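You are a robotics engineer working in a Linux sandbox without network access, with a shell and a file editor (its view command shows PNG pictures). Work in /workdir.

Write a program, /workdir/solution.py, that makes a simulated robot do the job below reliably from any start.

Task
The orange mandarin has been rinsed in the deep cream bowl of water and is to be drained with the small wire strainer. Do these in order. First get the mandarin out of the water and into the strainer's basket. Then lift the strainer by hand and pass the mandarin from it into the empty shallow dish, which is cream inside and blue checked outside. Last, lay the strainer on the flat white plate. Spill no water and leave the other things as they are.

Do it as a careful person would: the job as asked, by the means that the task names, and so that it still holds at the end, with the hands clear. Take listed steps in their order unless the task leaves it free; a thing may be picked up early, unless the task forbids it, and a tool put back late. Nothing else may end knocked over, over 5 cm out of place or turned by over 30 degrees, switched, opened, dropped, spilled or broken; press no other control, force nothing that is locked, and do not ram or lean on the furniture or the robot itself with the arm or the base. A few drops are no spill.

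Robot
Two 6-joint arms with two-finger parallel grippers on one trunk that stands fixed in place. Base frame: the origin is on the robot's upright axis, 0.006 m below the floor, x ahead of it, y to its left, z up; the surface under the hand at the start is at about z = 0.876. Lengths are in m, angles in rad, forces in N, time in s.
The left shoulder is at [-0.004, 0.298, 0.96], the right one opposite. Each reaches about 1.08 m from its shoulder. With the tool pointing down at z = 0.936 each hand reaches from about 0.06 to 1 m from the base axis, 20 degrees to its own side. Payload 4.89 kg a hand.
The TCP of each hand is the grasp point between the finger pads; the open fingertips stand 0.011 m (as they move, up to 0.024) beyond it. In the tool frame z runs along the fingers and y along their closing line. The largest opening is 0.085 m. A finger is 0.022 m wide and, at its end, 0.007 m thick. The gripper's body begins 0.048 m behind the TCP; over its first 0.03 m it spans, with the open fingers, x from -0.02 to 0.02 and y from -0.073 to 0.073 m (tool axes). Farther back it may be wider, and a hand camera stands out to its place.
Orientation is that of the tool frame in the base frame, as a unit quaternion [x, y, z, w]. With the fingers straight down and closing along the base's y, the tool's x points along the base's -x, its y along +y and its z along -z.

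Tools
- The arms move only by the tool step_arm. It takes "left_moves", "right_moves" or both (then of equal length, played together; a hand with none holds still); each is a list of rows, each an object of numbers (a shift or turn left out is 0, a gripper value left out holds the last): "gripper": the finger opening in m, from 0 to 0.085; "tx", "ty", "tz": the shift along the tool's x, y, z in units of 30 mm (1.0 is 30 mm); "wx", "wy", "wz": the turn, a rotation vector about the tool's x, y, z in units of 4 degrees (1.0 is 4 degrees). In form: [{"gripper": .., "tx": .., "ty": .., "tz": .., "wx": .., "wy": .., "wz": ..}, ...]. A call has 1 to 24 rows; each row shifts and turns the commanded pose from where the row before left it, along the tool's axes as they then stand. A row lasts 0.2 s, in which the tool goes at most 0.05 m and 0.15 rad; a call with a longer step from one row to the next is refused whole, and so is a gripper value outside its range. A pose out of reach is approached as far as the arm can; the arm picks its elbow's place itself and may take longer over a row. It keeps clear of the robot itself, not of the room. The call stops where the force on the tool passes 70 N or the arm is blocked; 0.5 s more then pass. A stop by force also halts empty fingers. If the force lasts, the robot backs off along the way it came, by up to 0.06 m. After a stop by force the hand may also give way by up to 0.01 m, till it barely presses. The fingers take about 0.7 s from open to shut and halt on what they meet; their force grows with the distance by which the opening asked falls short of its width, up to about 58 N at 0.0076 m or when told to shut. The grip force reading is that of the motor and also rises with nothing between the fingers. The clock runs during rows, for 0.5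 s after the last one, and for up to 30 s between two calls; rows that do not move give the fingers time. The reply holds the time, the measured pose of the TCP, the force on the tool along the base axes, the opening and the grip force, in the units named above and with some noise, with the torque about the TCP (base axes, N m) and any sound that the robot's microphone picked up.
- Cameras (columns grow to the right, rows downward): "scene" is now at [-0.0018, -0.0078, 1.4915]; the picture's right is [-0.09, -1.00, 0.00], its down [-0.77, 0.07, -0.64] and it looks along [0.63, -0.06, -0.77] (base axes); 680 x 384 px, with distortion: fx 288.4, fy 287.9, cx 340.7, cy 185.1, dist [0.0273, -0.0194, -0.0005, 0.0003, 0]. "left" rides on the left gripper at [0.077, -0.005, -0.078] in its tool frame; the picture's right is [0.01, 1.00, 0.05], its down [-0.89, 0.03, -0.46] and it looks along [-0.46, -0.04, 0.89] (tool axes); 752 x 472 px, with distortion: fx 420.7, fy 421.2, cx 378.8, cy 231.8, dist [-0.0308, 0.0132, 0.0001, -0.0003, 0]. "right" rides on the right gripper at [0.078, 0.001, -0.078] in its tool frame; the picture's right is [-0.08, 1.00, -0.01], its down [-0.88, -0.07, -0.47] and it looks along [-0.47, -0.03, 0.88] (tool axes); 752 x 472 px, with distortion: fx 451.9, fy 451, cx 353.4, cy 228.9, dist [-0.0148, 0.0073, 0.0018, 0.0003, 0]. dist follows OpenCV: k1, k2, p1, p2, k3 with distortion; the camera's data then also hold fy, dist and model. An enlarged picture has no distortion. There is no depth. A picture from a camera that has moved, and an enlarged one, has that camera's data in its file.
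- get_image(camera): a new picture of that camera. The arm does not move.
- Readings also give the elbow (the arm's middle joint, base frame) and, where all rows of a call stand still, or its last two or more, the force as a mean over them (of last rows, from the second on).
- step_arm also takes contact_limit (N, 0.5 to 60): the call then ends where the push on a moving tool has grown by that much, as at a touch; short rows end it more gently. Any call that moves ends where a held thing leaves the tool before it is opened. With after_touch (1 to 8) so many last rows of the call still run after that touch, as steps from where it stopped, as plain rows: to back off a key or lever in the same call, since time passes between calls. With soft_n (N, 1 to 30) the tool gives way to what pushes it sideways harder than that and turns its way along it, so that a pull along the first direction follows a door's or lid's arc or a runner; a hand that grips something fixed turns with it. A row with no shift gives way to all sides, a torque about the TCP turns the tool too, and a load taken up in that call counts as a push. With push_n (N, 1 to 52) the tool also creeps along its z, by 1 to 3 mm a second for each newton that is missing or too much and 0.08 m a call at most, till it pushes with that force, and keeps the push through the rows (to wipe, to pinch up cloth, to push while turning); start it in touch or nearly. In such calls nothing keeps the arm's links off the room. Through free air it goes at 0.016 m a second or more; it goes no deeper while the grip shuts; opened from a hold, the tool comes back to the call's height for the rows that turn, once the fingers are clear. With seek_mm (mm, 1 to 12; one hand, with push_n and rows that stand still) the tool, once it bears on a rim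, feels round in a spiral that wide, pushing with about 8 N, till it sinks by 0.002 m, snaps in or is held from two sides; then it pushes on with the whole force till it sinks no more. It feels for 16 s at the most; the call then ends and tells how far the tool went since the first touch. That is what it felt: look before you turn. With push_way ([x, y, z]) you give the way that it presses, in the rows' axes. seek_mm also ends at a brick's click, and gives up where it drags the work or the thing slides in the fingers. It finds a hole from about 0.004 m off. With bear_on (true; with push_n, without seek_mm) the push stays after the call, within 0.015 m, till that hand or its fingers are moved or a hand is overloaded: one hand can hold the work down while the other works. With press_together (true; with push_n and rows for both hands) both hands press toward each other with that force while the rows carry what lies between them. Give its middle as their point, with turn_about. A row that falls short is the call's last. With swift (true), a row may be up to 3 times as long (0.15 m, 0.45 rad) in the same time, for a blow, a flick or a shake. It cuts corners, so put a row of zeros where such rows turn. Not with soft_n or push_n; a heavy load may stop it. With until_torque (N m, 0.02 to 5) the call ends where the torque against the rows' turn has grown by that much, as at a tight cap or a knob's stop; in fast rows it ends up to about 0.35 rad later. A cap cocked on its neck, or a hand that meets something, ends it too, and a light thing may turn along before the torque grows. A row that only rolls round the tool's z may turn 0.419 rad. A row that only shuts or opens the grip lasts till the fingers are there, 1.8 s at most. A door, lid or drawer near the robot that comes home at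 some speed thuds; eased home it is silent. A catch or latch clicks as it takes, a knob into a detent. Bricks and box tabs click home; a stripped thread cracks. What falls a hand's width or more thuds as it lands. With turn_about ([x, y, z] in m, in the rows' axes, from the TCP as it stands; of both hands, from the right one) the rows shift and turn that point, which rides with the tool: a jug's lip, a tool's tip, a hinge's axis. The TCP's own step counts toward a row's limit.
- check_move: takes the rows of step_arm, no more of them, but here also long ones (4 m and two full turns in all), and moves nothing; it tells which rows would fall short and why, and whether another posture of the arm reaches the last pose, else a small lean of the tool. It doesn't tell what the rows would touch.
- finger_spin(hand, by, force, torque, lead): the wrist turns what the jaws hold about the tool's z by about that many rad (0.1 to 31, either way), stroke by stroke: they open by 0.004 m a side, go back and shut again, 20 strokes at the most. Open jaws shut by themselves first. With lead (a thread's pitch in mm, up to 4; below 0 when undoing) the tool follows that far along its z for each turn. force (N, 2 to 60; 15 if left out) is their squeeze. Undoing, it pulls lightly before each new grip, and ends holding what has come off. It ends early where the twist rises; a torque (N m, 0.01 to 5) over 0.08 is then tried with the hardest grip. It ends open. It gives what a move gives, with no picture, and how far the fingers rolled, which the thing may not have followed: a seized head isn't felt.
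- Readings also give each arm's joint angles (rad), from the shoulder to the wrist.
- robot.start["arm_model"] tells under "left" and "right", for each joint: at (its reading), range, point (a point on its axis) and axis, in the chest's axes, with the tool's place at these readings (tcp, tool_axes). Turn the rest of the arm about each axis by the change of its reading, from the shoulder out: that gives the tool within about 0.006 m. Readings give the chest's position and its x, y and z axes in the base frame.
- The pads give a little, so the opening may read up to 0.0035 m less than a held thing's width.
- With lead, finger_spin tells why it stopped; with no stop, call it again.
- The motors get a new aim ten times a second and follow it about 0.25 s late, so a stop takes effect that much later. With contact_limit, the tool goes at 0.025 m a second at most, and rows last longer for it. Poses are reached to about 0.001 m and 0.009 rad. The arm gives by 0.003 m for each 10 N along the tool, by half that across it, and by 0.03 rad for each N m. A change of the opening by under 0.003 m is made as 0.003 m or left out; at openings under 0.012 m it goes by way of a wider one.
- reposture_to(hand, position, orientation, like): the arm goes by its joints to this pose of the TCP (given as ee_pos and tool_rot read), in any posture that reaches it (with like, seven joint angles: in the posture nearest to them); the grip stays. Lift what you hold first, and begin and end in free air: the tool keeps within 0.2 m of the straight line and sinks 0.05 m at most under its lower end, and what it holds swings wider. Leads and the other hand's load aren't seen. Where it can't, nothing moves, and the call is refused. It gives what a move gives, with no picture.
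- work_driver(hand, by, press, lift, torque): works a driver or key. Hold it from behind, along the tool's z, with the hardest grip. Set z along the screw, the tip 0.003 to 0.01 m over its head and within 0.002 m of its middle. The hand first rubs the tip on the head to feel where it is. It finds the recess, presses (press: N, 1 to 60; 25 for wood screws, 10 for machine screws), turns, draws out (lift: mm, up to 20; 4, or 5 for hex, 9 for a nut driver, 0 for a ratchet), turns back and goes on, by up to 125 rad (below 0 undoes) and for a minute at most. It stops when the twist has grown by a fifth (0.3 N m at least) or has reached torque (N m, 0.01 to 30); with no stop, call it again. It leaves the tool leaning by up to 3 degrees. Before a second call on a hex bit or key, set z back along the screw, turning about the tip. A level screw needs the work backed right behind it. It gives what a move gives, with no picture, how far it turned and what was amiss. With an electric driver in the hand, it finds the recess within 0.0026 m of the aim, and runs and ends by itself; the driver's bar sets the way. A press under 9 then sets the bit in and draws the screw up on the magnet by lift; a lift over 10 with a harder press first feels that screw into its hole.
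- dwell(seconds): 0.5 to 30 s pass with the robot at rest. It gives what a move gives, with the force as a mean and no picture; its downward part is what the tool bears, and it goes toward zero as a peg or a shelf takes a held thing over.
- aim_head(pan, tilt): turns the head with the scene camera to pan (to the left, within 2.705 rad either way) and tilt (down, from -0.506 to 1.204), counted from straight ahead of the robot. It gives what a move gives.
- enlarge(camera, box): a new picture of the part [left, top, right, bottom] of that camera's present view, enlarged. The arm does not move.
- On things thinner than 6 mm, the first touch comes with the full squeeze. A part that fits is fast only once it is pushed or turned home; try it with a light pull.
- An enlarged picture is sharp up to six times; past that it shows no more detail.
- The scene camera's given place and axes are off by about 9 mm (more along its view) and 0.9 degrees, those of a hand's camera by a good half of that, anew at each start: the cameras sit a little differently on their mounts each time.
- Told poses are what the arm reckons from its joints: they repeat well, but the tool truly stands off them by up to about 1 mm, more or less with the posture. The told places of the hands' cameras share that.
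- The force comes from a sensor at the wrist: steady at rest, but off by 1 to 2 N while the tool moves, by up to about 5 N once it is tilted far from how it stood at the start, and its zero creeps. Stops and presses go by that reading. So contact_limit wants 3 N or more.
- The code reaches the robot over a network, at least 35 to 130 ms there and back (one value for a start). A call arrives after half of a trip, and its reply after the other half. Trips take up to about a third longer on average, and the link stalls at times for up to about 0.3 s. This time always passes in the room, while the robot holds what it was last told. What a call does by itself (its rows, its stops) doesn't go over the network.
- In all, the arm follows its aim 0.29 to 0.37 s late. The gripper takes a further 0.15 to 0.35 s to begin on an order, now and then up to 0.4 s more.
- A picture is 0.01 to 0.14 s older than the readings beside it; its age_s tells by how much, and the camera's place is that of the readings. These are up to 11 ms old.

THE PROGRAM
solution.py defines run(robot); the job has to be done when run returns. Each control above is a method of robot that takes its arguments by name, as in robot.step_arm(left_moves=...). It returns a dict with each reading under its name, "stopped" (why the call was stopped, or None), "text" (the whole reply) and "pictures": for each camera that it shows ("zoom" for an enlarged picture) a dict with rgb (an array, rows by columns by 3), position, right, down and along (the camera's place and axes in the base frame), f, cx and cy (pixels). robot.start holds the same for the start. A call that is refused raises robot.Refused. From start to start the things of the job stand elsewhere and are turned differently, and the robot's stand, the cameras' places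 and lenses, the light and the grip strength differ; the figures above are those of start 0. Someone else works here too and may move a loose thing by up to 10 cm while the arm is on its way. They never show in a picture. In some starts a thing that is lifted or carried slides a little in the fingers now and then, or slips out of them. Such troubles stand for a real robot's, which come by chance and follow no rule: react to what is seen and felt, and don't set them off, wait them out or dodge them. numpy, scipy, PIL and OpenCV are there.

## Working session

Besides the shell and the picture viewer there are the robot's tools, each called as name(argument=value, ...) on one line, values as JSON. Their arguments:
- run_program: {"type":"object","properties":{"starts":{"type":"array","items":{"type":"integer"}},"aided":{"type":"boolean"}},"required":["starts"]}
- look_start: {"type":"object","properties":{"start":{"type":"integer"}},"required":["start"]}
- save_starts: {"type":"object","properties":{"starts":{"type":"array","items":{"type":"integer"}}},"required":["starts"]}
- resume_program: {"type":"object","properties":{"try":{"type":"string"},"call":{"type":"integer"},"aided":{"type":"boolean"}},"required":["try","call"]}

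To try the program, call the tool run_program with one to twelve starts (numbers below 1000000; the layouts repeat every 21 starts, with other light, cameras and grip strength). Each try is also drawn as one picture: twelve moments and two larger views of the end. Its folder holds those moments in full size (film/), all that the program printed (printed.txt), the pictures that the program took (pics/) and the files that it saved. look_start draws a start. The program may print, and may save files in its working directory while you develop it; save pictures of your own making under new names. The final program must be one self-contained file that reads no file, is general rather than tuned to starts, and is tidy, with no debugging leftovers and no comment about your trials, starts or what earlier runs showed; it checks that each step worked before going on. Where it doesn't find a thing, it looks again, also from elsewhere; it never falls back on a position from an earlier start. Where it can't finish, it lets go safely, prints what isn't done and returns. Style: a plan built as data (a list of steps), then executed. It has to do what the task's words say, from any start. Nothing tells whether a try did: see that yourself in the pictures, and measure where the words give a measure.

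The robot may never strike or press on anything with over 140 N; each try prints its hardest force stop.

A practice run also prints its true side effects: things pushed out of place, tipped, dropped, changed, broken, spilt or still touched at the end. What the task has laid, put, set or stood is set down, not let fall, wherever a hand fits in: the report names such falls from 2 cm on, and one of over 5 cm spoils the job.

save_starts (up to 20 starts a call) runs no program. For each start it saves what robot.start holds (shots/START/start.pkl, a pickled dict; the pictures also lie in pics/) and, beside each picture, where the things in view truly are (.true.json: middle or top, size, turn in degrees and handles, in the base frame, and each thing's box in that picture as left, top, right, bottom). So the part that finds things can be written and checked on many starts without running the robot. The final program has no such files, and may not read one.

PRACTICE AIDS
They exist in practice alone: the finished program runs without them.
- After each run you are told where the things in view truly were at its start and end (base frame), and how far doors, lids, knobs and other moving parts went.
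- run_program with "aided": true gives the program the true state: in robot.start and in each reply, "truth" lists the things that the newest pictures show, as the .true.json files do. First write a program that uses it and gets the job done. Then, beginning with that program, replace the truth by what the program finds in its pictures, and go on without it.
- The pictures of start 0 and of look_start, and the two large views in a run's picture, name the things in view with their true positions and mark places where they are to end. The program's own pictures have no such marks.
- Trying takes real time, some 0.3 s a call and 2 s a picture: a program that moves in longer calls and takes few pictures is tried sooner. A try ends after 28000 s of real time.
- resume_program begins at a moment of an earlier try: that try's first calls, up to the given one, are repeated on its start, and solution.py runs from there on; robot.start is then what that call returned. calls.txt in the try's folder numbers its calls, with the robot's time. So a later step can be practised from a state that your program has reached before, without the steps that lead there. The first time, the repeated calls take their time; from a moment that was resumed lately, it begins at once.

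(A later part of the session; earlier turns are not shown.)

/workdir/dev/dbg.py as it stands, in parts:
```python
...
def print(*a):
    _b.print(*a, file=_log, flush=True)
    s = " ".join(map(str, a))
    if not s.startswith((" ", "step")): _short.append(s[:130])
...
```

```bash
cd /workdir/dev; cat > grips.py <<'E'
import sys,re,glob
for d in sorted(sum((glob.glob('/workdir/runs/'+a) for a in sys.argv[1:]),[])):
    L=open(d+'/log.txt').read().split('step: lift')[0]
    g=[(float(a),float(b),int(n),'STOP' if 'stopped' in r else '') for n,a,b,r in re.findall(r'rows (\d+) \[.*?\] w ([\d.]+) ([\d.]+)(.*)',L) if .045<float(a)<.0665]
    print(d.split('/')[-1],' '.join('%.1f/%.1f%s'%(a*1e3,b,s) for a,b,n,s in g))
E
python3 grips.py '009*' '010*'; cat ../runs/010_start4/printed.txt; grep -c . ../runs/010_start7/log.txt; grep -v " pic \|rows\|truth\|grip" ../runs/010_start7/log.txt | cut -c1-150 | sed -n '/step: take the mandarin/,$p'
```

```text
009_start0 66.4/0.0 63.2/0.1 60.8/2.1 59.2/10.2 59.6/8.0 59.6/8.1 59.6/7.7 59.6/7.5 59.6/7.8
009_start1 64.0/0.0 61.2/0.1 58.8/8.3 58.8/7.6 58.8/7.4 58.8/8.0 58.8/8.3 58.8/7.9
009_start11 63.6/0.1 61.2/2.1 59.5/8.2 59.5/7.1 59.5/6.9 59.5/7.8 59.5/6.9 59.5/7.8
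009_start2 64.0/0.0 61.2/0.3 59.2/11.2 59.2/9.9 59.2/10.3 59.2/10.2 59.2/10.4
010_start10 64.0/0.0 61.1/1.7 58.4/13.6 58.4/12.2 58.4/11.8 58.4/12.4 58.4/11.6
010_start2 64.0/0.0 61.2/0.9 59.2/11.5 59.2/10.4 59.2/10.8 59.2/10.6 59.2/10.5
010_start3 66.3/0.0 63.2/0.0 60.5/0.8 58.9/7.2 58.9/6.5 58.9/6.3 58.9/6.8 58.9/6.8 58.9/6.5
010_start4 63.6/0.0 60.7/0.7 58.1/0.1STOP 55.7/6.0 55.7/5.5 55.7/6.0 55.7/5.9 55.2/6.0 55.2/5.7
010_start5 66.4/0.1 63.2/0.0 60.5/0.2 59.7/8.6 59.7/8.0 59.7/8.0 59.7/7.7 59.7/7.3 59.7/8.2
010_start6 66.4/0.2 63.3/0.2 60.4/0.9 58.4/9.5 58.4/9.7 58.4/10.2 58.4/9.4 58.4/9.6 58.4/9.7
010_start7 63.9/0.1 61.2/1.1 57.3/0.1STOP 54.9/2.7 52.5/17.7 52.5/17.0 52.5/16.9 52.5/16.6 52.5/17.2 52.5/16.9
010_start8 66.4/0.1 63.3/0.1 60.8/2.0 59.1/12.8 59.1/12.8 59.1/12.7 59.1/12.6 59.1/12.0 59.1/12.5
010_start9 63.5/0.1 61.5/0.9 60.3/6.8 60.3/6.1 60.3/6.3 60.3/6.0 60.3/6.6STOP
Done. | cpu 13 pics 38
318
step: take the mandarin
  choose the viewpoint right 0.48 of 66
  spot strainer True [548.5 -170.0 897.6] err [1.5 0.0 -0.4] ypr [116.4 -14.0 -0.1] [(0.44, 1.01), (0.51, 1.0), (0.93, 1.0), (0.21, 1.0), (0.18, 1.0),
  choose the viewpoint left 0.21 of 22
  spot bowl True [433.7 283.9 940.3] err [-0.3 -0.1 32.3] [(0.85, 1.0)]
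  spot mandarin True [434.3 284.4 905.3] err [0.3 0.4 0.3] in bowl [(0.85, 1.0)]
  choose the mandarin left 0.01 of 44
  spot bowl True [434.3 284.8 940.3] err [0.3 0.8 32.3] [(0.91, 1.01)]
  spot mandarin True [434.2 285.1 905.3] err [0.2 1.1 0.3] in bowl [(0.91, 1.01)]
  choose the mandarin left 0.04 of 1
step: set the mandarin in the basket
  choose the strainer left 0.77 of 44
  spot strainer True [547.0 -169.8 897.1] err [-0.0 0.2 -0.9] ypr [115.7 -13.9 -3.5] [(0.91, 1.0), (0.91, 1.0)]
  choose the strainer left 0.47 of 1
  spot strainer True [547.5 -168.6 895.9] err [0.5 1.4 -2.1] ypr [116.1 -14.4 -2.3] [(0.92, 1.0), (0.9, 1.0)]
  choose the viewpoint left 0.44 of 66
  spot strainer True [547.2 -169.1 897.9] err [-0.8 -0.1 -1.1] ypr [115.3 -12.3 1.4] [(0.93, 1.0), (0.93, 1.0)]
  spot strainer True [547.1 -169.1 898.1] err [-0.9 -0.1 -0.9] ypr [115.3 -12.2 1.5] [(0.93, 1.0), (0.93, 1.0)]
  spot mandarin True [529.7 -130.9 922.4] err [-0.3 0.1 0.4] in strainer [(0.93, 1.0), (0.93, 1.0)]
step: lift the strainer
  choose the viewpoint right 0.48 of 33
  spot strainer True [548.8 -169.2 897.8] err [0.8 -0.2 -1.2] ypr [115.4 -12.3 3.1] [(0.89, 1.0), (0.87, 1.0)]
  choose the strainer right 0.12 of 20
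  spot strainer True [547.7 -168.9 898.4] err [-0.3 0.1 -0.6] ypr [115.2 -10.8 -5.6] [(0.86, 1.0), (0.92, 1.0)]
  choose the strainer right 0.11 of 1
  spot strainer True [547.3 -168.7 897.7] err [-0.7 0.3 -1.3] ypr [115.9 -12.1 -4.9] [(0.93, 1.0), (0.93, 1.0)]
step: tip the mandarin into the dish
  choose the dish right 0.67 of 19
  spot dish False  [(0.3, 0.98), (0.09, 1.0)]
  spot dish False  [(0.27, 1.0), (0.21, 1.0)]
  spot dish False  [(0.34, 1.0)]
  spot dish False  []
  spot dish False  [(0.27, 1.01), (0.25, 1.0)]
  spot dish False  [(0.32, 1.0), (0.19, 1.0), (0.38, 1.0)]
  spot dish True [374.6 18.1 904.3] err [-11.4 11.1 14.3] [(1.0, 0.98), (0.34, 1.0)]
  choose the dish right 0.32 of 18
  spot dish False  []
  spot dish False  [(0.08, 1.0), (0.29, 1.01), (0.16, 1.0), (0.24, 1.0)]
  spot dish False  [(0.34, 1.0)]
  spot dish False  [(0.48, 0.99)]
  spot dish False  [(0.29, 1.01), (0.33, 1.01)]
  spot dish False  [(0.39, 1.0)]
  spot dish True [374.5 18.1 904.3] err [-11.5 11.1 14.3] [(1.0, 0.98), (0.34, 1.0)]
  choose the dish right 0.32 of 18
  spot dish False  []
  spot dish False  [(0.07, 1.0), (0.31, 1.0), (0.24, 1.0)]
  spot dish False  [(0.4, 1.0)]
  spot dish False  [(0.47, 0.99)]
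  spot dish False  [(0.27, 1.01), (0.23, 1.0)]
  spot dish True [385.3 8.1 904.3] err [-0.7 1.1 14.3] [(0.74, 1.0), (0.32, 0.99)]
  choose the dish right 0.35 of 18
  spot dish True [385.3 7.5 904.3] err [-0.7 0.5 14.3] [(0.91, 1.0)]
  choose the dish right 0.34 of 1
  spot dish False  [(0.24, 1.02), (0.15, 1.01), (0.19, 1.0)]
  spot dish True [387.4 -8.4 904.3] err [-0.6 0.6 14.3] [(0.07, 1.0), (0.92, 0.99), (0.28, 0.99), (0.17, 1.0)]
  spot mandarin True [391.1 -33.4 901.3] err [3.1 -0.4 -0.7] in dish [(0.07, 1.0), (0.92, 0.99), (0.28, 0.99), (0.17, 1.0)]
step: take the strainer in a hand that reaches the plate
  choose a bare stretch of the counter right 0.23 of 174
  choose the viewpoint left 0.69 of 33
  spot strainer True [479.4 -181.1 897.1] err [-0.6 -0.1 -0.9] ypr [-150.9 -15.4 -1.4] [(0.91, 1.0), (0.91, 1.0)]
  choose the strainer left 0.04 of 25
  spot strainer True [480.7 -179.7 897.3] err [0.7 1.3 -0.7] ypr [-151.3 -16.6 -9.0] [(0.96, 1.01), (0.94, 1.0)]
  choose the strainer left 0.04 of 1
  spot strainer True [480.8 -179.7 896.8] err [0.8 1.3 -1.2] ypr [-151.1 -17.2 -9.1] [(0.94, 1.0), (0.94, 1.0)]
step: lay the strainer on the plate
  choose the plate left 0.03 of 22
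  spot plate True [688.9 475.4 894.3] err [-1.1 -0.6 10.3] [(1.0, 1.0)]
  choose the plate left 0.03 of 23
  spot plate True [688.8 475.4 894.3] err [-1.2 -0.6 10.3] [(0.96, 1.0)]
  choose the plate left 0.03 of 1
  choose the viewpoint left 0.15 of 38
  spot plate True [689.3 474.2 894.3] err [-0.7 -0.8 10.3] [(0.98, 1.0)]
  spot strainer True [689.4 482.9 911.2] err [-0.6 -1.1 3.2] ypr [-90.2 -11.1 -3.4] [(0.93, 1.01), (0.87, 1.0)]
step: withdraw the hands
Done.
```

```bash
cd /workdir/runs; for r in 010_start4 010_start7; do grep -A16 "choose the mandarin.*of 1$" $r/log.txt | cut -c1-230; done; grep -n "closing\|left the tool" 003_start0/printed.txt 004_start0/printed.txt 005_start0/printed.txt | head -5 | cut -c1-400; grep -A30 "step: tip" 010_start7/log.txt | grep " pic " | head -20
```

```text
  choose the mandarin left 0.05 of 1
    #29 t52 left rows 17 [0.4936, 0.2299, 0.9104] w 0.0777 0.0 F [-0.2, 0.1, 0.0] q6 1.026 
    #30 t53 left rows 1 [0.4936, 0.2299, 0.9104] w 0.0669 0.0 F [-0.2, -0.1, 0.0] q6 1.026 
    #31 t54 left rows 1 [0.4936, 0.2299, 0.9104] w 0.0636 0.0 F [-0.1, 0.1, 0.2] q6 1.026 
    #32 t56 left rows 1 [0.4936, 0.2298, 0.9105] w 0.0607 0.7 F [0.0, -0.1, -0.1] q6 1.026 
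    #33 t58 left rows 1 [0.4937, 0.2296, 0.9103] w 0.0581 0.1 F [0.5, -0.6, 0.4] q6 1.026 stopped in row 1 (left hand): the held thing left the tool; the commanded pose is now the 
    #34 t59 left rows 1 [0.4938, 0.2296, 0.9107] w 0.0557 6.0 F [0.8, -0.7, 0.9] q6 1.026 
      truth mandarin [0.493, 0.228, 0.96] yaw -97.0 tilt 0
    #35 t62 left rows 12 [0.4932, 0.2296, 0.9705] w 0.0557 5.5 F [0.2, -0.1, -1.2] q6 1.026 
    #36 pic 12 left
  grip mandarin [0.2 0.9 10.4]  err [-0.5 2.0 0.1] None
step: set the mandarin in the basket
  choose the strainer left 0.19 of 44
      truth mandarin [0.433, -0.186, 0.982] yaw -156.0 tilt 16
    #37 t68 left rows 24 [0.4377, -0.186, 0.9917] w 0.0557 6.0 F [-0.3, 0.1, -0.1] q6 0.614 
      truth mandarin [0.433, -0.186, 0.962] yaw -156.0 tilt 16
    #38 t69 left rows 2 [0.4375, -0.1859, 0.9721] w 0.0557 5.9 F [-1.1, 0.0, -0.7] q6 0.616 
  choose the mandarin left 0.04 of 1
    #29 t51 left rows 17 [0.4346, 0.286, 0.9155] w 0.0771 0.1 F [0.1, 0.8, 0.6] q6 0.707 
    #30 t53 left rows 1 [0.4346, 0.286, 0.9156] w 0.0672 0.1 F [0.3, 0.6, 0.3] q6 0.707 
    #31 t54 left rows 1 [0.4346, 0.286, 0.9156] w 0.0639 0.1 F [0.1, 0.7, 0.5] q6 0.707 
    #32 t56 left rows 1 [0.4346, 0.286, 0.9157] w 0.0612 1.1 F [0.4, 0.6, 0.5] q6 0.709 
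    #33 t58 left rows 1 [0.4347, 0.2858, 0.9155] w 0.0573 0.1 F [0.0, 0.8, 0.7] q6 0.709 stopped in row 1 (left hand): the held thing left the tool; the commanded pose is now the 
    #34 t59 left rows 1 [0.4346, 0.2858, 0.9159] w 0.0549 2.7 F [0.1, 0.8, 1.1] q6 0.709 
    #35 t61 left rows 1 [0.4345, 0.2858, 0.9167] w 0.0525 17.7 F [-0.2, 1.0, 3.1] q6 0.709 
      truth mandarin [0.434, 0.285, 0.965] yaw -96.0 tilt 0
    #36 t64 left rows 12 [0.4347, 0.286, 0.976] w 0.0525 17.0 F [0.1, 0.6, -1.1] q6 0.709 
    #37 pic 12 left
  grip mandarin [0.7 -0.4 11.4]  err [0.4 0.3 -0.4] None
step: set the mandarin in the basket
  choose the strainer left 0.77 of 44
      truth mandarin [0.532, -0.114, 0.995] yaw -50.0 tilt 14
    #38 t70 left rows 24 [0.5327, -0.1148, 1.0063] w 0.0525 16.9 F [-0.1, 0.8, -0.5] q6 2.213 
      truth mandarin [0.532, -0.113, 0.977] yaw -50.0 tilt 14
004_start0/printed.txt:5:grip left 0.059 0.0648 1.9 [-0.1, -0.7, 0.1] stopped in row 1 (left hand): the held thing left the tool; the commanded pose is now the measured one
    #64 pic 20 right
    #66 pic 21 right
    #67 pic 22 scene
    #68 pic 23 scene
    #69 pic 24 scene
    #70 pic 25 scene
    #72 pic 26 right
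    #73 pic 27 scene
```

```bash
cd /workdir; cat > solution.py <<'E'
import numpy as np
def run(robot):
    h='left' if robot.start['left_ee_pos'][2]<1.0 else 'right'
    o=[]
    for c in np.arange(.0615,.0525,-.0005):
        r=robot.step_arm(**{h+'_moves':[{'gripper':float(c+.004)}]})
        r=robot.step_arm(**{h+'_moves':[{'gripper':float(c)}]})
        o.append('%.1f:%.1f/%.1f%s'%(c*1e3,r[h+'_grip_width']*1e3,r[h+'_grasp_force'],'STOP' if r['stopped'] else ''))
    print(' '.join(o))
E
sed -n 27,31p runs/010_start4/calls.txt | cut -c1-150; for r in 010_start7 010_start10 010_start3; do grep -A1 "choose the mandarin.*of 1$" runs/$r/log.txt | cut -c1-100; done
```

```text
27 46.9 s step_arm
28 47.2 s get_image
29 51.5 s step_arm
30 52.8 s step_arm
31 54.3 s step_arm
  choose the mandarin left 0.04 of 1
    #29 t51 left rows 17 [0.4346, 0.286, 0.9155] w 0.0771 0.1 F [0.1, 0.8, 0.6] q6 0.707 
  choose the mandarin left 0.07 of 1
    #29 t51 left rows 18 [0.5077, 0.2284, 0.9201] w 0.0768 0.2 F [0.5, 0.3, 0.5] q6 0.766 
  choose the mandarin right 0.09 of 1
    #32 t53 right rows 17 [0.4574, 0.2205, 0.9162] w 0.0772 0.0 F [0.3, -0.5, -0.3] q6 0.346 
```

resume_program(try="010_start4", call=29, aided=true)

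```text
start 4: the program ran to its end; ended at 106 s after 36 calls; force stops 0; side effects: mandarin broken; mandarin is still touched; picture: runs/011_start4/film.png
truly, at the start (base frame, m): mandarin middle [0.493, 0.228, 0.9], turned -97.0 degrees; tea strainer middle [0.455, -0.2, 0.893], turned 156.0 degrees; checked dish middle [0.415, 0.047, 0.885], turned 176.0 degrees; side plate middle [0.781, 0.357, 0.879], turned 150.0 degrees; cereal bowl middle [0.493, 0.228, 0.903], turned -97.0 degrees; tea bag middle [0.644, 0.226, 0.872]; tea bag middle [0.645, 0.291, 0.872]; enamel mug middle [0.679, 0.134, 0.909], turned -174.0 degrees; sponge middle [0.647, -0.431, 0.886]; enamel mug middle [0.671, -0.027, 0.909], turned -131.0 degrees; milk pan middle [0.735, -0.305, 0.916], turned 133.0 degrees; linen drawer middle [0.526, -0.217, 0.74], slid to 0.0 (shut 0.0, open 0.36)
truly, at the end (base frame, m): mandarin middle [0.493, 0.228, 0.9], turned -98.0 degrees; tea strainer middle [0.455, -0.2, 0.893], turned 156.0 degrees; checked dish middle [0.415, 0.047, 0.885], turned 176.0 degrees; side plate middle [0.781, 0.357, 0.879], turned 150.0 degrees; cereal bowl middle [0.493, 0.228, 0.903], turned -97.0 degrees; tea bag middle [0.644, 0.226, 0.872]; tea bag middle [0.645, 0.291, 0.872]; enamel mug middle [0.679, 0.134, 0.909], turned -174.0 degrees; utensil drawer middle [0.498, 0.458, 0.74], slid to 0.0 (shut 0.0, open 0.36); enamel mug middle [0.671, -0.027, 0.909], turned -131.0 degrees; sugar bowl middle [0.875, 0.133, 0.9], turned -68.0 degrees; sugar bowl lid middle [0.875, 0.133, 0.941], turned -68.0 degrees; draining board middle [0.621, -0.65, 0.874], turned -87.0 degrees
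truly, parts that move: linen drawer slides from 0 (shut) to 360 (open) mm: 0 at the start, 0 to 0 on the way, 0 at the end; dial turns from 0 (shut) to 355 (open) degrees: 0 at the start, 0 to 0 on the way, 0 at the end; utensil drawer slides from 0 (shut) to 360 (open) mm: 0 at the start, 0 to 0 on the way, 0 at the end
61.5:61.6/0.1 61.0:61.6/0.0 60.5:60.7/0.8 60.0:60.5/1.4 59.5:60.1/2.7 59.0:60.1/3.2 58.5:59.6/4.4 58.0:59.2/5.8 57.5:56.3/3.0STOP 57.0:57.2/0.6 56.5:56.8/1.4 56.0:56.3/2.1 55.5:56.3/3.6 55.0:56.3/3.4 54.5:55.2/8.1 54.0:50.4/0.1 53.5:54.3/0.5 53.0:53.7/2.1
```

resume_program(try="010_start7", call=29, aided=true)

```text
start 7: the program ran to its end; ended at 106 s after 36 calls; force stops 0; side effects: mandarin broken; mandarin is still touched; picture: runs/012_start7/film.png
truly, at the start (base frame, m): mandarin middle [0.434, 0.284, 0.905], turned -96.0 degrees; tea strainer middle [0.547, -0.17, 0.898], turned 116.0 degrees; checked dish middle [0.386, 0.007, 0.89], turned -87.0 degrees; side plate middle [0.69, 0.476, 0.884], turned 162.0 degrees; tea bag middle [0.619, 0.319, 0.878]; tea bag middle [0.62, 0.254, 0.878]; cereal bowl middle [0.434, 0.284, 0.908], turned -96.0 degrees; enamel mug middle [0.61, 0.164, 0.914], turned 155.0 degrees; lid middle [0.972, 0.344, 1.084], turned -80.0 degrees; salt shaker middle [0.733, 0.641, 0.918], turned -117.0 degrees; sugar bowl lid middle [0.858, 0.175, 0.95], turned -83.0 degrees; still water bottle middle [0.972, 0.344, 0.981], turned -80.0 degrees; sugar bowl middle [0.858, 0.175, 0.907], turned -83.0 degrees; lid middle [0.966, 0.238, 0.973], turned -79.0 degrees; enamel mug middle [0.729, 0.018, 0.914], turned -178.0 degrees; dial middle [0.65, 0.731, 0.922], turned to 0.0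 degrees (shut 0.0, open 355.0)
truly, at the end (base frame, m): mandarin middle [0.434, 0.284, 0.905], turned -96.0 degrees; tea strainer middle [0.547, -0.17, 0.898], turned 116.0 degrees; checked dish middle [0.386, 0.007, 0.89], turned -87.0 degrees; side plate middle [0.69, 0.476, 0.884], turned 162.0 degrees; cereal bowl middle [0.434, 0.284, 0.908], turned -96.0 degrees; tea bag middle [0.619, 0.319, 0.878]; tea bag middle [0.62, 0.254, 0.878]; enamel mug middle [0.61, 0.164, 0.914], turned 155.0 degrees; utensil drawer middle [0.47, 0.483, 0.745], slid to 0.0 (shut 0.0, open 0.36); enamel mug middle [0.729, 0.018, 0.914], turned -178.0 degrees; draining board middle [0.611, -0.623, 0.88], turned -86.0 degrees; sugar bowl middle [0.858, 0.175, 0.907], turned -83.0 degrees; sugar bowl lid middle [0.858, 0.175, 0.95], turned -83.0 degrees; left igniter button middle [0.501, -0.886, 0.871], slid to -0.0 (shut 0.0, open 0.003)
truly, parts that move: dial turns from 0 (shut) to 355 (open) degrees: 0 at the start, 0 to 0 on the way, 0 at the end; utensil drawer slides from 0 (shut) to 360 (open) mm: 0 at the start, 0 to 0 on the way, 0 at the end; linen drawer slides from 0 (shut) to 360 (open) mm: 0 at the start, 0 to 0 on the way, 0 at the end; main switch turns from 0 (shut) to 48 (open) degrees: 48 at the start, 48 to 48 on the way, 48 at the end; left igniter button slides from 0 (shut) to 3 (open) mm: -0 at the start, -0 to -0 on the way, -0 at the end
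61.5:62.1/0.1 61.0:61.2/0.7 60.5:61.2/0.7 60.0:60.0/0.0STOP 59.5:60.0/0.1 59.0:59.1/0.2 58.5:59.1/0.0 58.0:57.9/0.5 57.5:58.5/0.4 57.0:57.6/2.0 56.5:57.3/3.3 56.0:56.7/5.0 55.5:56.4/6.2 55.0:55.5/0.2STOP 54.5:54.3/0.2 54.0:53.7/0.5 53.5:53.7/0.3 53.0:53.1/1.8
```

resume_program(try="010_start10", call=29, aided=true)

```text
start 10: the program ran to its end; ended at 102 s after 36 calls; force stops 0; side effects: mandarin broken; mandarin is still touched; picture: runs/013_start10/film.png
truly, at the start (base frame, m): mandarin middle [0.508, 0.229, 0.91], turned -98.0 degrees; tea strainer middle [0.579, -0.146, 0.902], turned 75.0 degrees; checked dish middle [0.439, 0.044, 0.894], turned 40.0 degrees; side plate middle [0.845, 0.327, 0.888], turned 79.0 degrees; cereal bowl middle [0.508, 0.229, 0.912], turned -98.0 degrees; tea bag middle [0.683, 0.238, 0.882]; tea bag middle [0.684, 0.303, 0.882]; enamel mug middle [0.764, 0.156, 0.918], turned -158.0 degrees; milk pan middle [0.806, -0.284, 0.925], turned 68.0 degrees; sponge middle [0.72, -0.425, 0.896]
truly, at the end (base frame, m): mandarin middle [0.508, 0.228, 0.91], turned -97.0 degrees; tea strainer middle [0.579, -0.146, 0.902], turned 75.0 degrees; checked dish middle [0.439, 0.044, 0.894], turned 40.0 degrees; side plate middle [0.845, 0.327, 0.888], turned 79.0 degrees; cereal bowl middle [0.508, 0.229, 0.912], turned -98.0 degrees; tea bag middle [0.683, 0.238, 0.882]; tea bag middle [0.684, 0.303, 0.882]; enamel mug middle [0.764, 0.156, 0.918], turned -158.0 degrees; utensil drawer middle [0.537, 0.47, 0.749], slid to 0.0 (shut 0.0, open 0.36); enamel mug middle [0.754, -0.024, 0.918], turned -130.0 degrees; sugar bowl middle [0.904, 0.089, 0.91], turned -40.0 degrees; sugar bowl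 lid middle [0.904, 0.089, 0.952], turned -40.0 degrees; draining board middle [0.66, -0.638, 0.884], turned -87.0 degrees
truly, parts that move: utensil drawer slides from 0 (shut) to 360 (open) mm: 0 at the start, 0 to 0 on the way, 0 at the end; dial turns from 0 (shut) to 355 (open) degrees: 0 at the start, 0 to 0 on the way, 0 at the end; linen drawer slides from 0 (shut) to 360 (open) mm: 0 at the start, 0 to 0 on the way, 0 at the end
61.5:62.1/0.1 61.0:61.1/1.2 60.5:61.1/0.4 60.0:60.8/2.8 59.5:60.0/4.2 59.0:60.0/5.7 58.5:59.5/6.0 58.0:59.2/6.9 57.5:57.9/0.2STOP 57.0:56.8/0.3 56.5:56.8/0.0 56.0:56.0/0.7 55.5:56.0/0.7 55.0:55.7/2.2 54.5:54.7/3.3 54.0:54.4/7.1 53.5:53.6/11.8 53.0:54.1/7.0
```

resume_program(try="010_start3", call=32, aided=true)

```text
start 3: the program ran to its end; ended at 109 s after 36 calls; force stops 0; side effects: mandarin is still touched; picture: runs/014_start3/film.png
truly, at the start (base frame, m): mandarin middle [0.457, 0.22, 0.906], turned -83.0 degrees; tea strainer middle [0.532, -0.269, 0.899], turned -171.0 degrees; checked dish middle [0.5, -0.066, 0.89], turned 22.0 degrees; side plate middle [0.676, 0.406, 0.885], turned 159.0 degrees; cereal bowl middle [0.457, 0.22, 0.909], turned -83.0 degrees; sponge middle [0.61, -0.455, 0.891]; milk pan middle [0.796, -0.359, 0.924], turned 46.0 degrees; tea bag middle [0.642, 0.181, 0.878]; tea bag middle [0.646, 0.246, 0.878]; enamel mug middle [0.71, -0.06, 0.915], turned -169.0 degrees; enamel mug middle [0.664, 0.078, 0.915], turned 143.0 degrees; linen drawer middle [0.498, -0.254, 0.746], slid to 0.0 (shut 0.0, open 0.36)
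truly, at the end (base frame, m): mandarin middle [0.458, 0.221, 0.907], turned -82.0 degrees; tea strainer middle [0.532, -0.269, 0.899], turned -171.0 degrees; checked dish middle [0.5, -0.066, 0.89], turned 22.0 degrees; side plate middle [0.676, 0.406, 0.885], turned 159.0 degrees; cereal bowl middle [0.457, 0.22, 0.909], turned -83.0 degrees; tea bag middle [0.642, 0.181, 0.878]; tea bag middle [0.646, 0.246, 0.878]; enamel mug middle [0.664, 0.078, 0.915], turned 143.0 degrees; utensil drawer middle [0.509, 0.421, 0.746], slid to 0.0 (shut 0.0, open 0.36); enamel mug middle [0.71, -0.06, 0.915], turned -169.0 degrees; sugar bowl middle [0.867, 0.045, 0.907], turned -104.0 degrees
truly, parts that move: linen drawer slides from 0 (shut) to 360 (open) mm: 0 at the start, 0 to 0 on the way, 0 at the end; dial turns from 0 (shut) to 355 (open) degrees: 0 at the start, 0 to 0 on the way, 0 at the end; utensil drawer slides from 0 (shut) to 360 (open) mm: 0 at the start, 0 to 0 on the way, 0 at the end; bench light switch turns from 0 (shut) to 48 (open) degrees: 48 at the start, 48 to 48 on the way, 48 at the end; fridge switch turns from 0 (shut) to 48 (open) degrees: 48 at the start, 48 to 48 on the way, 48 at the end; water pump switch turns from 0 (shut) to 48 (open) degrees: 48 at the start, 48 to 48 on the way, 48 at the end; aisle light switch turns from 0 (shut) to 48 (open) degrees: -0 at the start, -0 to -0 on the way, -0 at the end; main switch turns from 0 (shut) to 48 (open) degrees: 48 at the start, 48 to 48 on the way, 48 at the end
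61.5:62.4/0.1 61.0:61.2/0.1 60.5:60.5/1.0 60.0:60.5/0.7 59.5:60.1/2.4 59.0:59.7/3.3 58.5:59.7/5.1 58.0:59.3/5.5 57.5:59.3/6.3 57.0:67.1/0.1STOP 56.5:57.7/3.8 56.0:57.3/4.8 55.5:57.3/6.0 55.0:56.2/11.5 54.5:56.6/10.4 54.0:56.6/10.6 53.5:56.2/14.9 53.0:55.8/18.2
```

```bash
cd /workdir/runs; grep -h "^grip" 004_start0/printed.txt | cut -c1-120; echo; grep -h "^grip" 005_start0/printed.txt | cut -c1-120; grep -n "gripper\|def grip" -A3 004_start0/solution.py | head -40
```

```text
grip left 0.068 0.0684 0.0 [-0.3, -0.5, 0.5] None
grip left 0.059 0.0648 1.9 [-0.1, -0.7, 0.1] stopped in row 1 (left hand): the held thing left the tool; the commanded p
grip left 0.08 0.08 0.2 [-0.3, -0.6, 0.1] None
grip right 0.0 0.018 57.7 [0.6, 0.2, 0.0] None

grip left 0.07 0.0704 0.1 [0.0, -1.0, 0.0] None
grip left 0.066 0.0664 0.2 [0.2, -1.1, 0.1] None
grip left 0.063 0.0632 0.0 [0.0, -1.0, 0.0] None
grip left 0.06 0.0604 0.7 [0.1, -1.2, 0.3] None
grip left 0.057 0.0588 8.9 [0.4, -1.1, 1.5] None
grip left 0.054 0.0576 20.3 [-0.1, -1.1, 3.0] None
grip left 0.07 0.0704 0.0 [0.4, 0.1, 0.2] None
grip left 0.0595 0.06 2.6 [-0.1, 0.3, 0.4] None
grip left 0.07 0.07 0.0 [0.2, 0.2, 0.1] None
grip left 0.059 0.0596 2.9 [0.3, 0.2, 0.8] None
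grip left 0.07 0.0704 0.1 [0.2, 0.3, 0.1] None
grip left 0.058 0.0576 28.0 [0.4, -0.3, 3.3] None
grip left 0.08 0.0808 0.1 [0.2, 0.1, -0.3] None
grip right 0.085 0.0852 0.0 [0.0, -0.1, 0.2] None
grip right 0.06 0.0604 0.1 [0.1, 0.0, -0.4] None
grip right 0.04 0.0404 0.0 [-0.2, 0.2, -0.6] None
grip right 0.018 0.0184 0.0 [-0.4, 0.1, -0.4] None
grip right 0.0 0.0 43.2 [-0.3, 0.0, -0.2] None
35:                if grip is not None: row['gripper']=grip
36-                out.append(row)
37-            p,R=q,Q
38-        return out
--
48:    def grip(s,h,w):
49:        s.last=s.r.step_arm(**{h+'_moves':[{'gripper':w}]}); s.note(s.last)
50-        print('grip',h,w,s.last[h+'_grip_width'],s.last[h+'_grasp_force'],s.last[h+'_force'],s.last['stopped'])
51-        return s.last
52-    def shot(s,cam,tag='',box=None):
```

```bash
cd /workdir; cat > solution.py <<'E'
import numpy as np
def run(robot):
    h='right'; st={'t':robot.start['t']}; f=open('g.txt','w')
    def go(rows):
        r=robot.step_arm(**{h+'_moves':rows}); dt=r['t']-st['t']; st['t']=r['t']
        return '%.1f(%.1f)%s'%(r[h+'_grip_width']*1e3,dt,'STOP' if r['stopped'] else '')
    go([{'gripper':.064}])
    print('pure',' '.join(go([{'gripper':c}]) for c in [.060,.064]*25),file=f)
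    print('move',' '.join(go([{'gripper':c,'tz':(c-.062)*10}])+'>'+go([{}]) for c in [.060,.064]*20),file=f)
    print('steps1',' '.join(go([{'gripper':float(c)}]) for c in np.arange(.063,.045,-.001)),file=f)
    go([{'gripper':.064}])
    print('steps.5',' '.join(go([{'gripper':float(c)}]) for c in np.arange(.0635,.052,-.0005)),file=f)
    go([{'gripper':.064}])
    print('steps2',' '.join(go([{'gripper':float(c)}]) for c in np.arange(.062,.040,-.002)),file=f)
    o=[]
    for e in np.arange(.062,.056,-.0005):
        go([{'gripper':.070}]); o.append('%.1f:'%(e*1e3)+go([{'gripper':float(c)} for c in np.linspace(.069,e,16)]))
    print('ramp',' '.join(o),file=f); f.close()
E
```

```text
(no output)
```

resume_program(try="010_start4", call=29, aided=true)

```text
start 4: the program ran to its end; ended at 334 s after 210 calls; force stops 0; side effects: none; picture: runs/015_start4/film.png
truly, at the start (base frame, m): mandarin middle [0.493, 0.228, 0.9], turned -97.0 degrees; tea strainer middle [0.455, -0.2, 0.893], turned 156.0 degrees; checked dish middle [0.415, 0.047, 0.885], turned 176.0 degrees; side plate middle [0.781, 0.357, 0.879], turned 150.0 degrees; cereal bowl middle [0.493, 0.228, 0.903], turned -97.0 degrees; tea bag middle [0.644, 0.226, 0.872]; tea bag middle [0.645, 0.291, 0.872]; enamel mug middle [0.679, 0.134, 0.909], turned -174.0 degrees; sponge middle [0.647, -0.431, 0.886]; enamel mug middle [0.671, -0.027, 0.909], turned -131.0 degrees; milk pan middle [0.735, -0.305, 0.916], turned 133.0 degrees; linen drawer middle [0.526, -0.217, 0.74], slid to 0.0 (shut 0.0, open 0.36)
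truly, at the end (base frame, m): mandarin middle [0.493, 0.228, 0.9], turned -97.0 degrees; tea strainer middle [0.455, -0.2, 0.893], turned 156.0 degrees; checked dish middle [0.415, 0.047, 0.885], turned 176.0 degrees; side plate middle [0.781, 0.357, 0.879], turned 150.0 degrees; cereal bowl middle [0.493, 0.228, 0.903], turned -97.0 degrees; tea bag middle [0.644, 0.226, 0.872]; tea bag middle [0.645, 0.291, 0.872]; enamel mug middle [0.679, 0.134, 0.909], turned -174.0 degrees; utensil drawer middle [0.498, 0.458, 0.74], slid to 0.0 (shut 0.0, open 0.36); enamel mug middle [0.671, -0.027, 0.909], turned -131.0 degrees; sugar bowl middle [0.875, 0.133, 0.9], turned -68.0 degrees; sugar bowl lid middle [0.875, 0.133, 0.941], turned -68.0 degrees; draining board middle [0.621, -0.65, 0.874], turned -87.0 degrees
truly, parts that move: linen drawer slides from 0 (shut) to 360 (open) mm: 0 at the start, 0 to 0 on the way, 0 at the end; utensil drawer slides from 0 (shut) to 360 (open) mm: 0 at the start, 0 to 0 on the way, 0 at the end
```

```bash
cd /workdir; cat runs/015*/g.txt
```

```text
pure 60.5(1.3) 64.5(1.3) 60.5(1.3) 64.5(1.1) 60.5(1.1) 64.5(1.3) 60.5(1.3) 64.5(1.1) 60.5(1.1) 64.5(1.1) 60.5(1.3) 64.5(1.1) 60.5(1.3) 64.5(1.3) 60.5(1.2) 64.5(1.0) 60.5(1.4) 64.5(1.3) 60.5(1.3) 64.5(1.3) 60.5(1.3) 64.5(1.3) 60.5(1.1) 64.5(1.3) 60.5(1.2) 64.5(1.1) 60.5(1.0) 64.5(1.4) 60.5(1.3) 64.5(1.3) 60.5(1.1) 64.5(1.1) 60.5(1.3) 64.5(1.1) 60.5(1.1) 64.5(1.3) 60.5(1.3) 64.5(1.4) 60.5(1.0) 64.5(1.4) 60.5(1.3) 64.5(1.3) 60.5(1.1) 64.5(1.3) 60.5(1.3) 64.5(1.3) 60.5(1.3) 64.5(1.1) 60.5(1.1) 64.5(1.5)
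move 60.5(1.1)>60.5(1.0) 64.5(1.3)>64.5(0.9) 60.5(1.7)>60.5(0.9) 64.5(1.8)>64.5(0.9) 60.5(1.1)>60.5(0.9) 64.5(1.1)>64.5(0.9) 60.5(1.8)>60.5(0.9) 64.5(1.1)>64.5(0.9) 60.5(1.1)>60.5(0.9) 64.5(1.1)>64.5(0.9) 60.5(1.1)>60.5(0.9) 64.5(1.1)>64.5(1.0) 60.5(1.5)>60.5(0.9) 64.5(1.1)>64.5(0.9) 60.5(1.6)>60.5(0.9) 64.5(1.3)>64.5(0.9) 60.5(1.6)>60.5(0.9) 64.5(1.3)>64.5(0.9) 60.5(1.1)>60.5(0.9) 64.5(1.1)>64.5(0.9) 60.5(1.1)>60.5(0.9) 64.5(1.6)>64.5(0.9) 60.5(1.7)>60.5(0.9) 64.5(1.6)>64.5(0.9) 60.5(1.3)>60.5(0.9) 64.5(1.1)>64.5(0.9) 60.5(1.8)>60.5(0.9) 64.5(1.1)>64.5(0.9) 60.5(1.6)>60.5(0.9) 64.5(1.3)>64.5(0.9) 60.5(1.6)>60.5(0.9) 64.5(1.1)>64.5(0.9) 60.5(1.5)>60.5(1.0) 64.5(1.3)>64.5(0.9) 60.5(1.3)>60.5(0.9) 64.5(1.3)>64.5(0.9) 60.5(1.1)>60.5(1.0) 64.5(1.2)>64.5(1.0) 60.5(1.3)>60.5(0.9) 64.5(1.3)>64.5(0.9)
steps1 64.5(1.0) 61.2(1.5) 61.2(1.0) 61.2(0.9) 58.1(1.5) 58.1(0.9) 58.1(0.9) 55.2(1.6) 55.2(0.9) 55.2(0.9) 51.9(1.6) 51.9(0.9) 51.9(0.9) 49.3(1.5) 49.3(0.9) 49.3(1.0) 46.0(1.5) 46.0(0.9)
steps.5 64.0(0.9) 64.0(0.9) 64.0(0.9) 61.2(1.6) 61.2(0.9) 61.2(0.9) 61.2(1.0) 61.2(0.9) 61.2(0.9) 58.1(1.6) 58.1(0.9) 58.1(0.9) 58.1(0.9) 58.1(0.9) 58.1(0.9) 55.2(1.6) 55.2(0.9) 55.2(0.9) 55.2(0.9) 55.2(0.9) 55.2(0.9) 51.9(1.6) 51.9(0.9) 51.9(0.9)
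steps2 61.2(1.6) 61.2(0.9) 58.1(1.5) 55.2(1.5) 55.2(1.0) 51.9(1.5) 49.3(1.6) 49.3(0.9) 46.0(1.5) 43.1(1.6) 43.1(0.9)
ramp 62.0:61.2(4.5) 61.5:61.2(4.6) 61.0:61.2(3.9) 60.5:61.2(3.9) 60.0:61.2(3.9) 59.5:61.2(3.9) 59.0:58.1(4.5) 58.5:58.1(4.6) 58.0:57.2(4.6) 57.5:57.2(4.6) 57.0:57.2(3.9) 56.5:56.8(4.5)
```

```bash
cd /workdir; cat > solution.py <<'E'
import numpy as np
def run(robot):
    h='left' if robot.start['left_ee_pos'][2]<1.0 else 'right'
    st={'t':robot.start['t']}; f=open('g.txt','w')
    robot.get_image(camera=h)
    def go(c):
        r=robot.step_arm(**{h+'_moves':[{'gripper':c/1e3}] if c else [{}]}); dt=r['t']-st['t']; st['t']=r['t']; st['r']=r
        return '%.1f/%.1f(%.1f)%s'%(r[h+'_grip_width']*1e3,r[h+'_grasp_force'],dt,'STOP' if r['stopped'] else '')
    for T in (56,55,54,53,56.5,57,57.5,58):
        o=[]
        for k in range(6):
            go(63.5); go(60.5); o.append(go(T))
            if st['r']['stopped']:
                print(st['r']['text'],file=f); o+= [go(0) for _ in range(3)]
                r=robot.get_image(camera=h); print([t for t in r['truth'] if t['name']=='mandarin'],file=f)
        print(T,' '.join(o),file=f)
    f.close()
E
```

```text
(no output)
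```

resume_program(try="010_start4", call=29, aided=true)

```text
start 4: the program ran to its end; ended at 270 s after 157 calls; force stops 0; side effects: mandarin broken; the hand isn't clear of mandarin; picture: runs/016_start4/film.png
truly, at the start (base frame, m): mandarin middle [0.493, 0.228, 0.9], turned -97.0 degrees; tea strainer middle [0.455, -0.2, 0.893], turned 156.0 degrees; checked dish middle [0.415, 0.047, 0.885], turned 176.0 degrees; side plate middle [0.781, 0.357, 0.879], turned 150.0 degrees; cereal bowl middle [0.493, 0.228, 0.903], turned -97.0 degrees; tea bag middle [0.644, 0.226, 0.872]; tea bag middle [0.645, 0.291, 0.872]; enamel mug middle [0.679, 0.134, 0.909], turned -174.0 degrees; sponge middle [0.647, -0.431, 0.886]; enamel mug middle [0.671, -0.027, 0.909], turned -131.0 degrees; milk pan middle [0.735, -0.305, 0.916], turned 133.0 degrees; linen drawer middle [0.526, -0.217, 0.74], slid to 0.0 (shut 0.0, open 0.36)
truly, at the end (base frame, m): mandarin middle [0.492, 0.226, 0.9], turned -100.0 degrees; tea strainer middle [0.455, -0.2, 0.893], turned 156.0 degrees; checked dish middle [0.415, 0.047, 0.885], turned 176.0 degrees; side plate middle [0.781, 0.357, 0.879], turned 150.0 degrees; cereal bowl middle [0.493, 0.228, 0.903], turned -97.0 degrees; tea bag middle [0.644, 0.226, 0.872]; enamel mug middle [0.679, 0.134, 0.909], turned -174.0 degrees; utensil drawer middle [0.498, 0.458, 0.74], slid to 0.0 (shut 0.0, open 0.36); enamel mug middle [0.671, -0.027, 0.909], turned -131.0 degrees; sugar bowl middle [0.875, 0.133, 0.9], turned -68.0 degrees; sugar bowl lid middle [0.875, 0.133, 0.941], turned -68.0 degrees; draining board middle [0.621, -0.65, 0.874], turned -87.0 degrees
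truly, parts that move: linen drawer slides from 0 (shut) to 360 (open) mm: 0 at the start, 0 to 0 on the way, 0 at the end; utensil drawer slides from 0 (shut) to 360 (open) mm: 0 at the start, 0 to 0 on the way, 0 at the end
```

```bash
cd /workdir; cut -c1-400 runs/016*/g.txt | grep -v "^right\|^chest\|^head\|^left_[etmj]"
```

```text
56 58.1/12.0(2.0) 58.1/10.1(1.9) 58.3/14.0(2.0) 58.1/10.9(2.0) 58.1/13.7(1.9) 58.1/10.8(2.0)
t: 85.2
left_force: [-0.5, 0.5, -0.1]
left_grip_width: 0.0583
left_grasp_force: 0.0
left joints allow a turn about the tool's z of: [4.014, -1.92]
stopped in row 1 (left hand): the held thing left the tool; the commanded pose is now the measured one
[{'name': 'mandarin', 'centre': [0.492, 0.228, 0.9], 'size': [0.062, 0.062, 0.046], 'yaw': -98.0, 'tilt': 0, 'foot_top_z': [0.877, 0.923]}]
55 58.3/0.0(1.9)STOP 55.2/6.0(0.9) 55.7/5.7(0.9) 55.2/5.6(0.9) 56.1/3.1(1.4) 56.1/3.9(1.1) 56.1/3.9(1.1) 55.7/5.2(1.1) 52.4/29.3(1.3)
t: 117.9
left_force: [0.6, 0.5, -0.1]
left_grip_width: 0.0576
left_grasp_force: 1.1
left joints allow a turn about the tool's z of: [4.014, -1.92]
stopped in row 1 (left hand): the held thing left the tool; the commanded pose is now the measured one
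[{'name': 'mandarin', 'centre': [0.492, 0.226, 0.9], 'size': [0.062, 0.062, 0.046], 'yaw': -100.0, 'tilt': 0, 'foot_top_z': [0.877, 0.923]}]
54 54.3/2.6(1.7) 57.6/1.1(1.9)STOP 54.3/0.4(0.9) 54.3/0.1(1.0) 54.3/0.6(0.9) 54.3/0.4(1.1) 54.3/0.0(1.4) 54.3/0.0(1.4) 54.3/0.1(1.1)
t: 141.8
left_force: [0.6, -0.2, 0.9]
left_grip_width: 0.0563
left_grasp_force: 0.8
left joints allow a turn about the tool's z of: [4.014, -1.92]
stopped in row 1 (left hand): the held thing left the tool; the commanded pose is now the measured one
[{'name': 'mandarin', 'centre': [0.492, 0.226, 0.9], 'size': [0.062, 0.062, 0.046], 'yaw': -100.0, 'tilt': 0, 'foot_top_z': [0.877, 0.923]}]
53 56.3/0.8(1.9)STOP 53.7/0.5(1.0) 53.7/0.4(0.9) 53.7/0.5(0.9) 53.2/1.9(1.3) 53.2/0.7(1.1) 53.7/0.6(1.3) 53.7/0.1(1.3) 53.7/0.9(1.3)
56.5 56.8/0.0(1.3) 56.8/0.1(1.3) 56.8/0.0(1.2) 56.8/0.2(1.1) 56.8/0.1(1.3) 56.8/0.0(1.3)
57 56.8/0.1(1.6) 57.2/0.1(1.6) 57.2/0.0(1.6) 57.2/0.1(1.5) 57.2/0.1(1.6) 57.2/0.0(1.6)
57.5 57.2/0.1(1.6) 57.2/0.1(1.6) 57.2/0.0(1.5) 57.2/0.0(1.6) 57.2/0.1(1.6) 57.2/0.2(1.6)
58 57.6/0.0(1.5) 57.6/0.0(1.6) 57.6/0.0(1.6) 57.6/0.1(1.5) 57.6/0.0(1.5) 57.6/0.0(1.6)
```

```bash
cd /workdir; grep -c "held thing" runs/009*/log.txt runs/010*/log.txt | tr '\n' ' '; cat > solution.py <<'E'
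import numpy as np
def run(robot):
    h='left' if robot.start['left_ee_pos'][2]<1.0 else 'right'
    st={'t':robot.start['t']}; f=open('g.txt','w')
    def go(rows):
        r=robot.step_arm(**{h+'_moves':rows}); dt=r['t']-st['t']; st['t']=r['t']; st['r']=r
        return '%.1f/%.1f(%.1f)%s'%(r[h+'_grip_width']*1e3,r[h+'_grasp_force'],dt,'STOP'+r['stopped'][15:17] if r['stopped'] else '')
    for T in (59,58,57,56):
        o=[]
        for k in range(15):
            go([{'gripper':(T+4)/1e3 if T>57 else .0615,'tx':-.02}])
            o.append(go([{'gripper':T/1e3,'tx':.02}]+[{'tx':.01},{'tx':-.01}]*4))
        print(T,' '.join(o),file=f)
    f.close()
E
```

```text
runs/009_start0/log.txt:0 runs/009_start1/log.txt:0 runs/009_start11/log.txt:0 runs/009_start2/log.txt:0 runs/010_start10/log.txt:0 runs/010_start2/log.txt:0 runs/010_start3/log.txt:0 runs/010_start4/log.txt:1 runs/010_start5/log.txt:0 runs/010_start6/log.txt:0 runs/010_start7/log.txt:1 runs/010_start8/log.txt:0 runs/010_start9/log.txt:0 
```

resume_program(try="010_start4", call=29, aided=true)

```text
start 4: the program ran to its end; ended at 300 s after 120 calls; force stops 0; side effects: mandarin broken; mandarin is still touched; picture: runs/017_start4/film.png
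truly, at the start (base frame, m): mandarin middle [0.493, 0.228, 0.9], turned -97.0 degrees; tea strainer middle [0.455, -0.2, 0.893], turned 156.0 degrees; checked dish middle [0.415, 0.047, 0.885], turned 176.0 degrees; side plate middle [0.781, 0.357, 0.879], turned 150.0 degrees; cereal bowl middle [0.493, 0.228, 0.903], turned -97.0 degrees; tea bag middle [0.644, 0.226, 0.872]; tea bag middle [0.645, 0.291, 0.872]; enamel mug middle [0.679, 0.134, 0.909], turned -174.0 degrees; sponge middle [0.647, -0.431, 0.886]; enamel mug middle [0.671, -0.027, 0.909], turned -131.0 degrees; milk pan middle [0.735, -0.305, 0.916], turned 133.0 degrees; linen drawer middle [0.526, -0.217, 0.74], slid to 0.0 (shut 0.0, open 0.36)
truly, at the end (base frame, m): mandarin middle [0.489, 0.223, 0.9], turned -99.0 degrees; tea strainer middle [0.455, -0.2, 0.893], turned 156.0 degrees; checked dish middle [0.415, 0.047, 0.885], turned 176.0 degrees; side plate middle [0.781, 0.357, 0.879], turned 150.0 degrees; cereal bowl middle [0.493, 0.228, 0.903], turned -97.0 degrees; tea bag middle [0.644, 0.226, 0.872]; tea bag middle [0.645, 0.291, 0.872]; enamel mug middle [0.679, 0.134, 0.909], turned -174.0 degrees; utensil drawer middle [0.498, 0.458, 0.74], slid to 0.0 (shut 0.0, open 0.36); enamel mug middle [0.671, -0.027, 0.909], turned -131.0 degrees; sugar bowl middle [0.875, 0.133, 0.9], turned -68.0 degrees; sugar bowl lid middle [0.875, 0.133, 0.941], turned -68.0 degrees; draining board middle [0.621, -0.65, 0.874], turned -87.0 degrees
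truly, parts that move: linen drawer slides from 0 (shut) to 360 (open) mm: 0 at the start, 0 to 0 on the way, 0 at the end; utensil drawer slides from 0 (shut) to 360 (open) mm: 0 at the start, 0 to 0 on the way, 0 at the end
```

```bash
cd /workdir; cat runs/017*/g.txt
```

```text
59 59.6/3.8(2.9) 59.2/4.9(3.1) 60.1/3.4(2.6) 59.6/4.0(2.7) 59.2/5.5(2.7) 60.1/3.1(2.5) 59.2/6.1(3.1) 60.1/3.1(2.5) 59.2/5.2(3.1) 60.1/3.2(2.5) 59.6/0.1(1.9)STOP5  59.6/0.2(2.7) 59.6/0.0(2.9) 59.6/0.1(3.0) 59.6/0.2(2.9)
58 58.7/0.5(2.8) 58.3/1.1(2.5) 58.3/1.0(2.5) 58.3/1.1(2.9) 58.7/0.4(2.9) 58.7/0.2(2.7) 58.1/1.5(2.5) 58.3/1.4(2.5) 58.3/0.3(2.7) 58.7/0.1(2.9) 58.7/0.0(2.7) 58.1/1.3(2.6) 58.3/0.6(2.5) 58.3/0.9(2.9) 58.7/0.2(2.7)
57 60.1/0.0(1.7)STOP6  57.2/0.0(2.9) 57.2/0.1(2.9) 57.2/0.3(2.9) 57.2/0.0(2.9) 57.2/0.1(3.0) 57.2/0.0(2.9) 57.2/0.0(2.7) 57.2/0.0(2.9) 57.2/0.1(2.9) 57.6/0.0(2.9) 57.6/0.1(2.7) 57.6/0.1(2.9) 57.6/0.1(2.8) 57.6/0.0(3.0)
56 56.8/0.5(2.9) 56.3/2.3(2.7) 56.3/1.3(2.9) 56.8/1.0(2.9) 56.3/1.7(2.9) 56.3/2.2(2.9) 56.8/0.8(2.9) 56.8/0.3(2.9) 56.3/1.4(2.9) 56.8/1.3(2.9) 56.8/1.2(2.7) 56.3/2.2(2.9) 56.3/1.3(2.9) 56.8/0.7(2.9) 56.8/0.8(3.0)
```

```bash
cd /workdir; cat > solution.py <<'E'
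import numpy as np, json
def run(robot):
    h='left' if robot.start['left_ee_pos'][2]<1.0 else 'right'
    st={'t':robot.start['t']}; f=open('g.txt','w'); rng=np.random.default_rng(1)
    robot.get_image(camera=h)
    def go(rows,**kw):
        r=robot.step_arm(**{h+'_moves':rows},**kw); dt=r['t']-st['t']; st['t']=r['t']; st['r']=r
        return [round(r[h+'_grip_width']*1e3,1),r[h+'_grasp_force'],round(dt,1),(r['stopped'] or '')[:60],r[h+'_force']]
    W=60.5; ev=0
    for k in range(260):
        step=float(rng.choice([3.2,6,12])); depth=float(rng.choice([1.2,2.2,3.5])); style=str(rng.choice(['pure','move','limit','soft']))
        step=max(step,depth+1); T=W-depth
        go([{'gripper':(T+step)/1e3}])
        g={'gripper':T/1e3}
        if style=='pure': a=go([g])
        elif style=='move': a=go([dict(g,tx=.005),{'tx':-.005}])
        elif style=='limit': a=go([g],contact_limit=10)
        else: a=go([g],soft_n=10)
        b=go([{}]*3)
        m=[t['centre'] for t in st['r']['truth'] if t['name']=='mandarin']
        print(json.dumps([k,style,step,depth,round(T,2),a,b,m]),file=f,flush=True)
        W=T+b[1]/3.2+.2 if b[1]>.5 else T-.3
        if W<35: break
    robot.get_image(camera=h)
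    f.close()
E
```

```text
(no output)
```

resume_program(try="010_start4", call=29, aided=true)

```text
start 4: the program ran to its end; ended at 1178 s after 782 calls; force stops 0; side effects: mandarin broken; mandarin is still touched; picture: runs/018_start4/film.png
truly, at the start (base frame, m): mandarin middle [0.493, 0.228, 0.9], turned -97.0 degrees; tea strainer middle [0.455, -0.2, 0.893], turned 156.0 degrees; checked dish middle [0.415, 0.047, 0.885], turned 176.0 degrees; side plate middle [0.781, 0.357, 0.879], turned 150.0 degrees; cereal bowl middle [0.493, 0.228, 0.903], turned -97.0 degrees; tea bag middle [0.644, 0.226, 0.872]; tea bag middle [0.645, 0.291, 0.872]; enamel mug middle [0.679, 0.134, 0.909], turned -174.0 degrees; sponge middle [0.647, -0.431, 0.886]; enamel mug middle [0.671, -0.027, 0.909], turned -131.0 degrees; milk pan middle [0.735, -0.305, 0.916], turned 133.0 degrees; linen drawer middle [0.526, -0.217, 0.74], slid to 0.0 (shut 0.0, open 0.36)
truly, at the end (base frame, m): mandarin middle [0.489, 0.22, 0.9], turned -102.0 degrees; tea strainer middle [0.455, -0.2, 0.893], turned 156.0 degrees; checked dish middle [0.415, 0.047, 0.885], turned 176.0 degrees; side plate middle [0.781, 0.357, 0.879], turned 150.0 degrees; cereal bowl middle [0.493, 0.228, 0.903], turned -97.0 degrees; tea bag middle [0.644, 0.226, 0.872]; enamel mug middle [0.679, 0.134, 0.909], turned -174.0 degrees; utensil drawer middle [0.498, 0.458, 0.74], slid to 0.0 (shut 0.0, open 0.36); enamel mug middle [0.671, -0.027, 0.909], turned -131.0 degrees; sugar bowl middle [0.875, 0.133, 0.9], turned -68.0 degrees; sugar bowl lid middle [0.875, 0.133, 0.941], turned -68.0 degrees; draining board middle [0.621, -0.65, 0.874], turned -87.0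 degrees
truly, parts that move: linen drawer slides from 0 (shut) to 360 (open) mm: 0 at the start, 0 to 0 on the way, 0 at the end; utensil drawer slides from 0 (shut) to 360 (open) mm: 0 at the start, 0 to 0 on the way, 0 at the end
```

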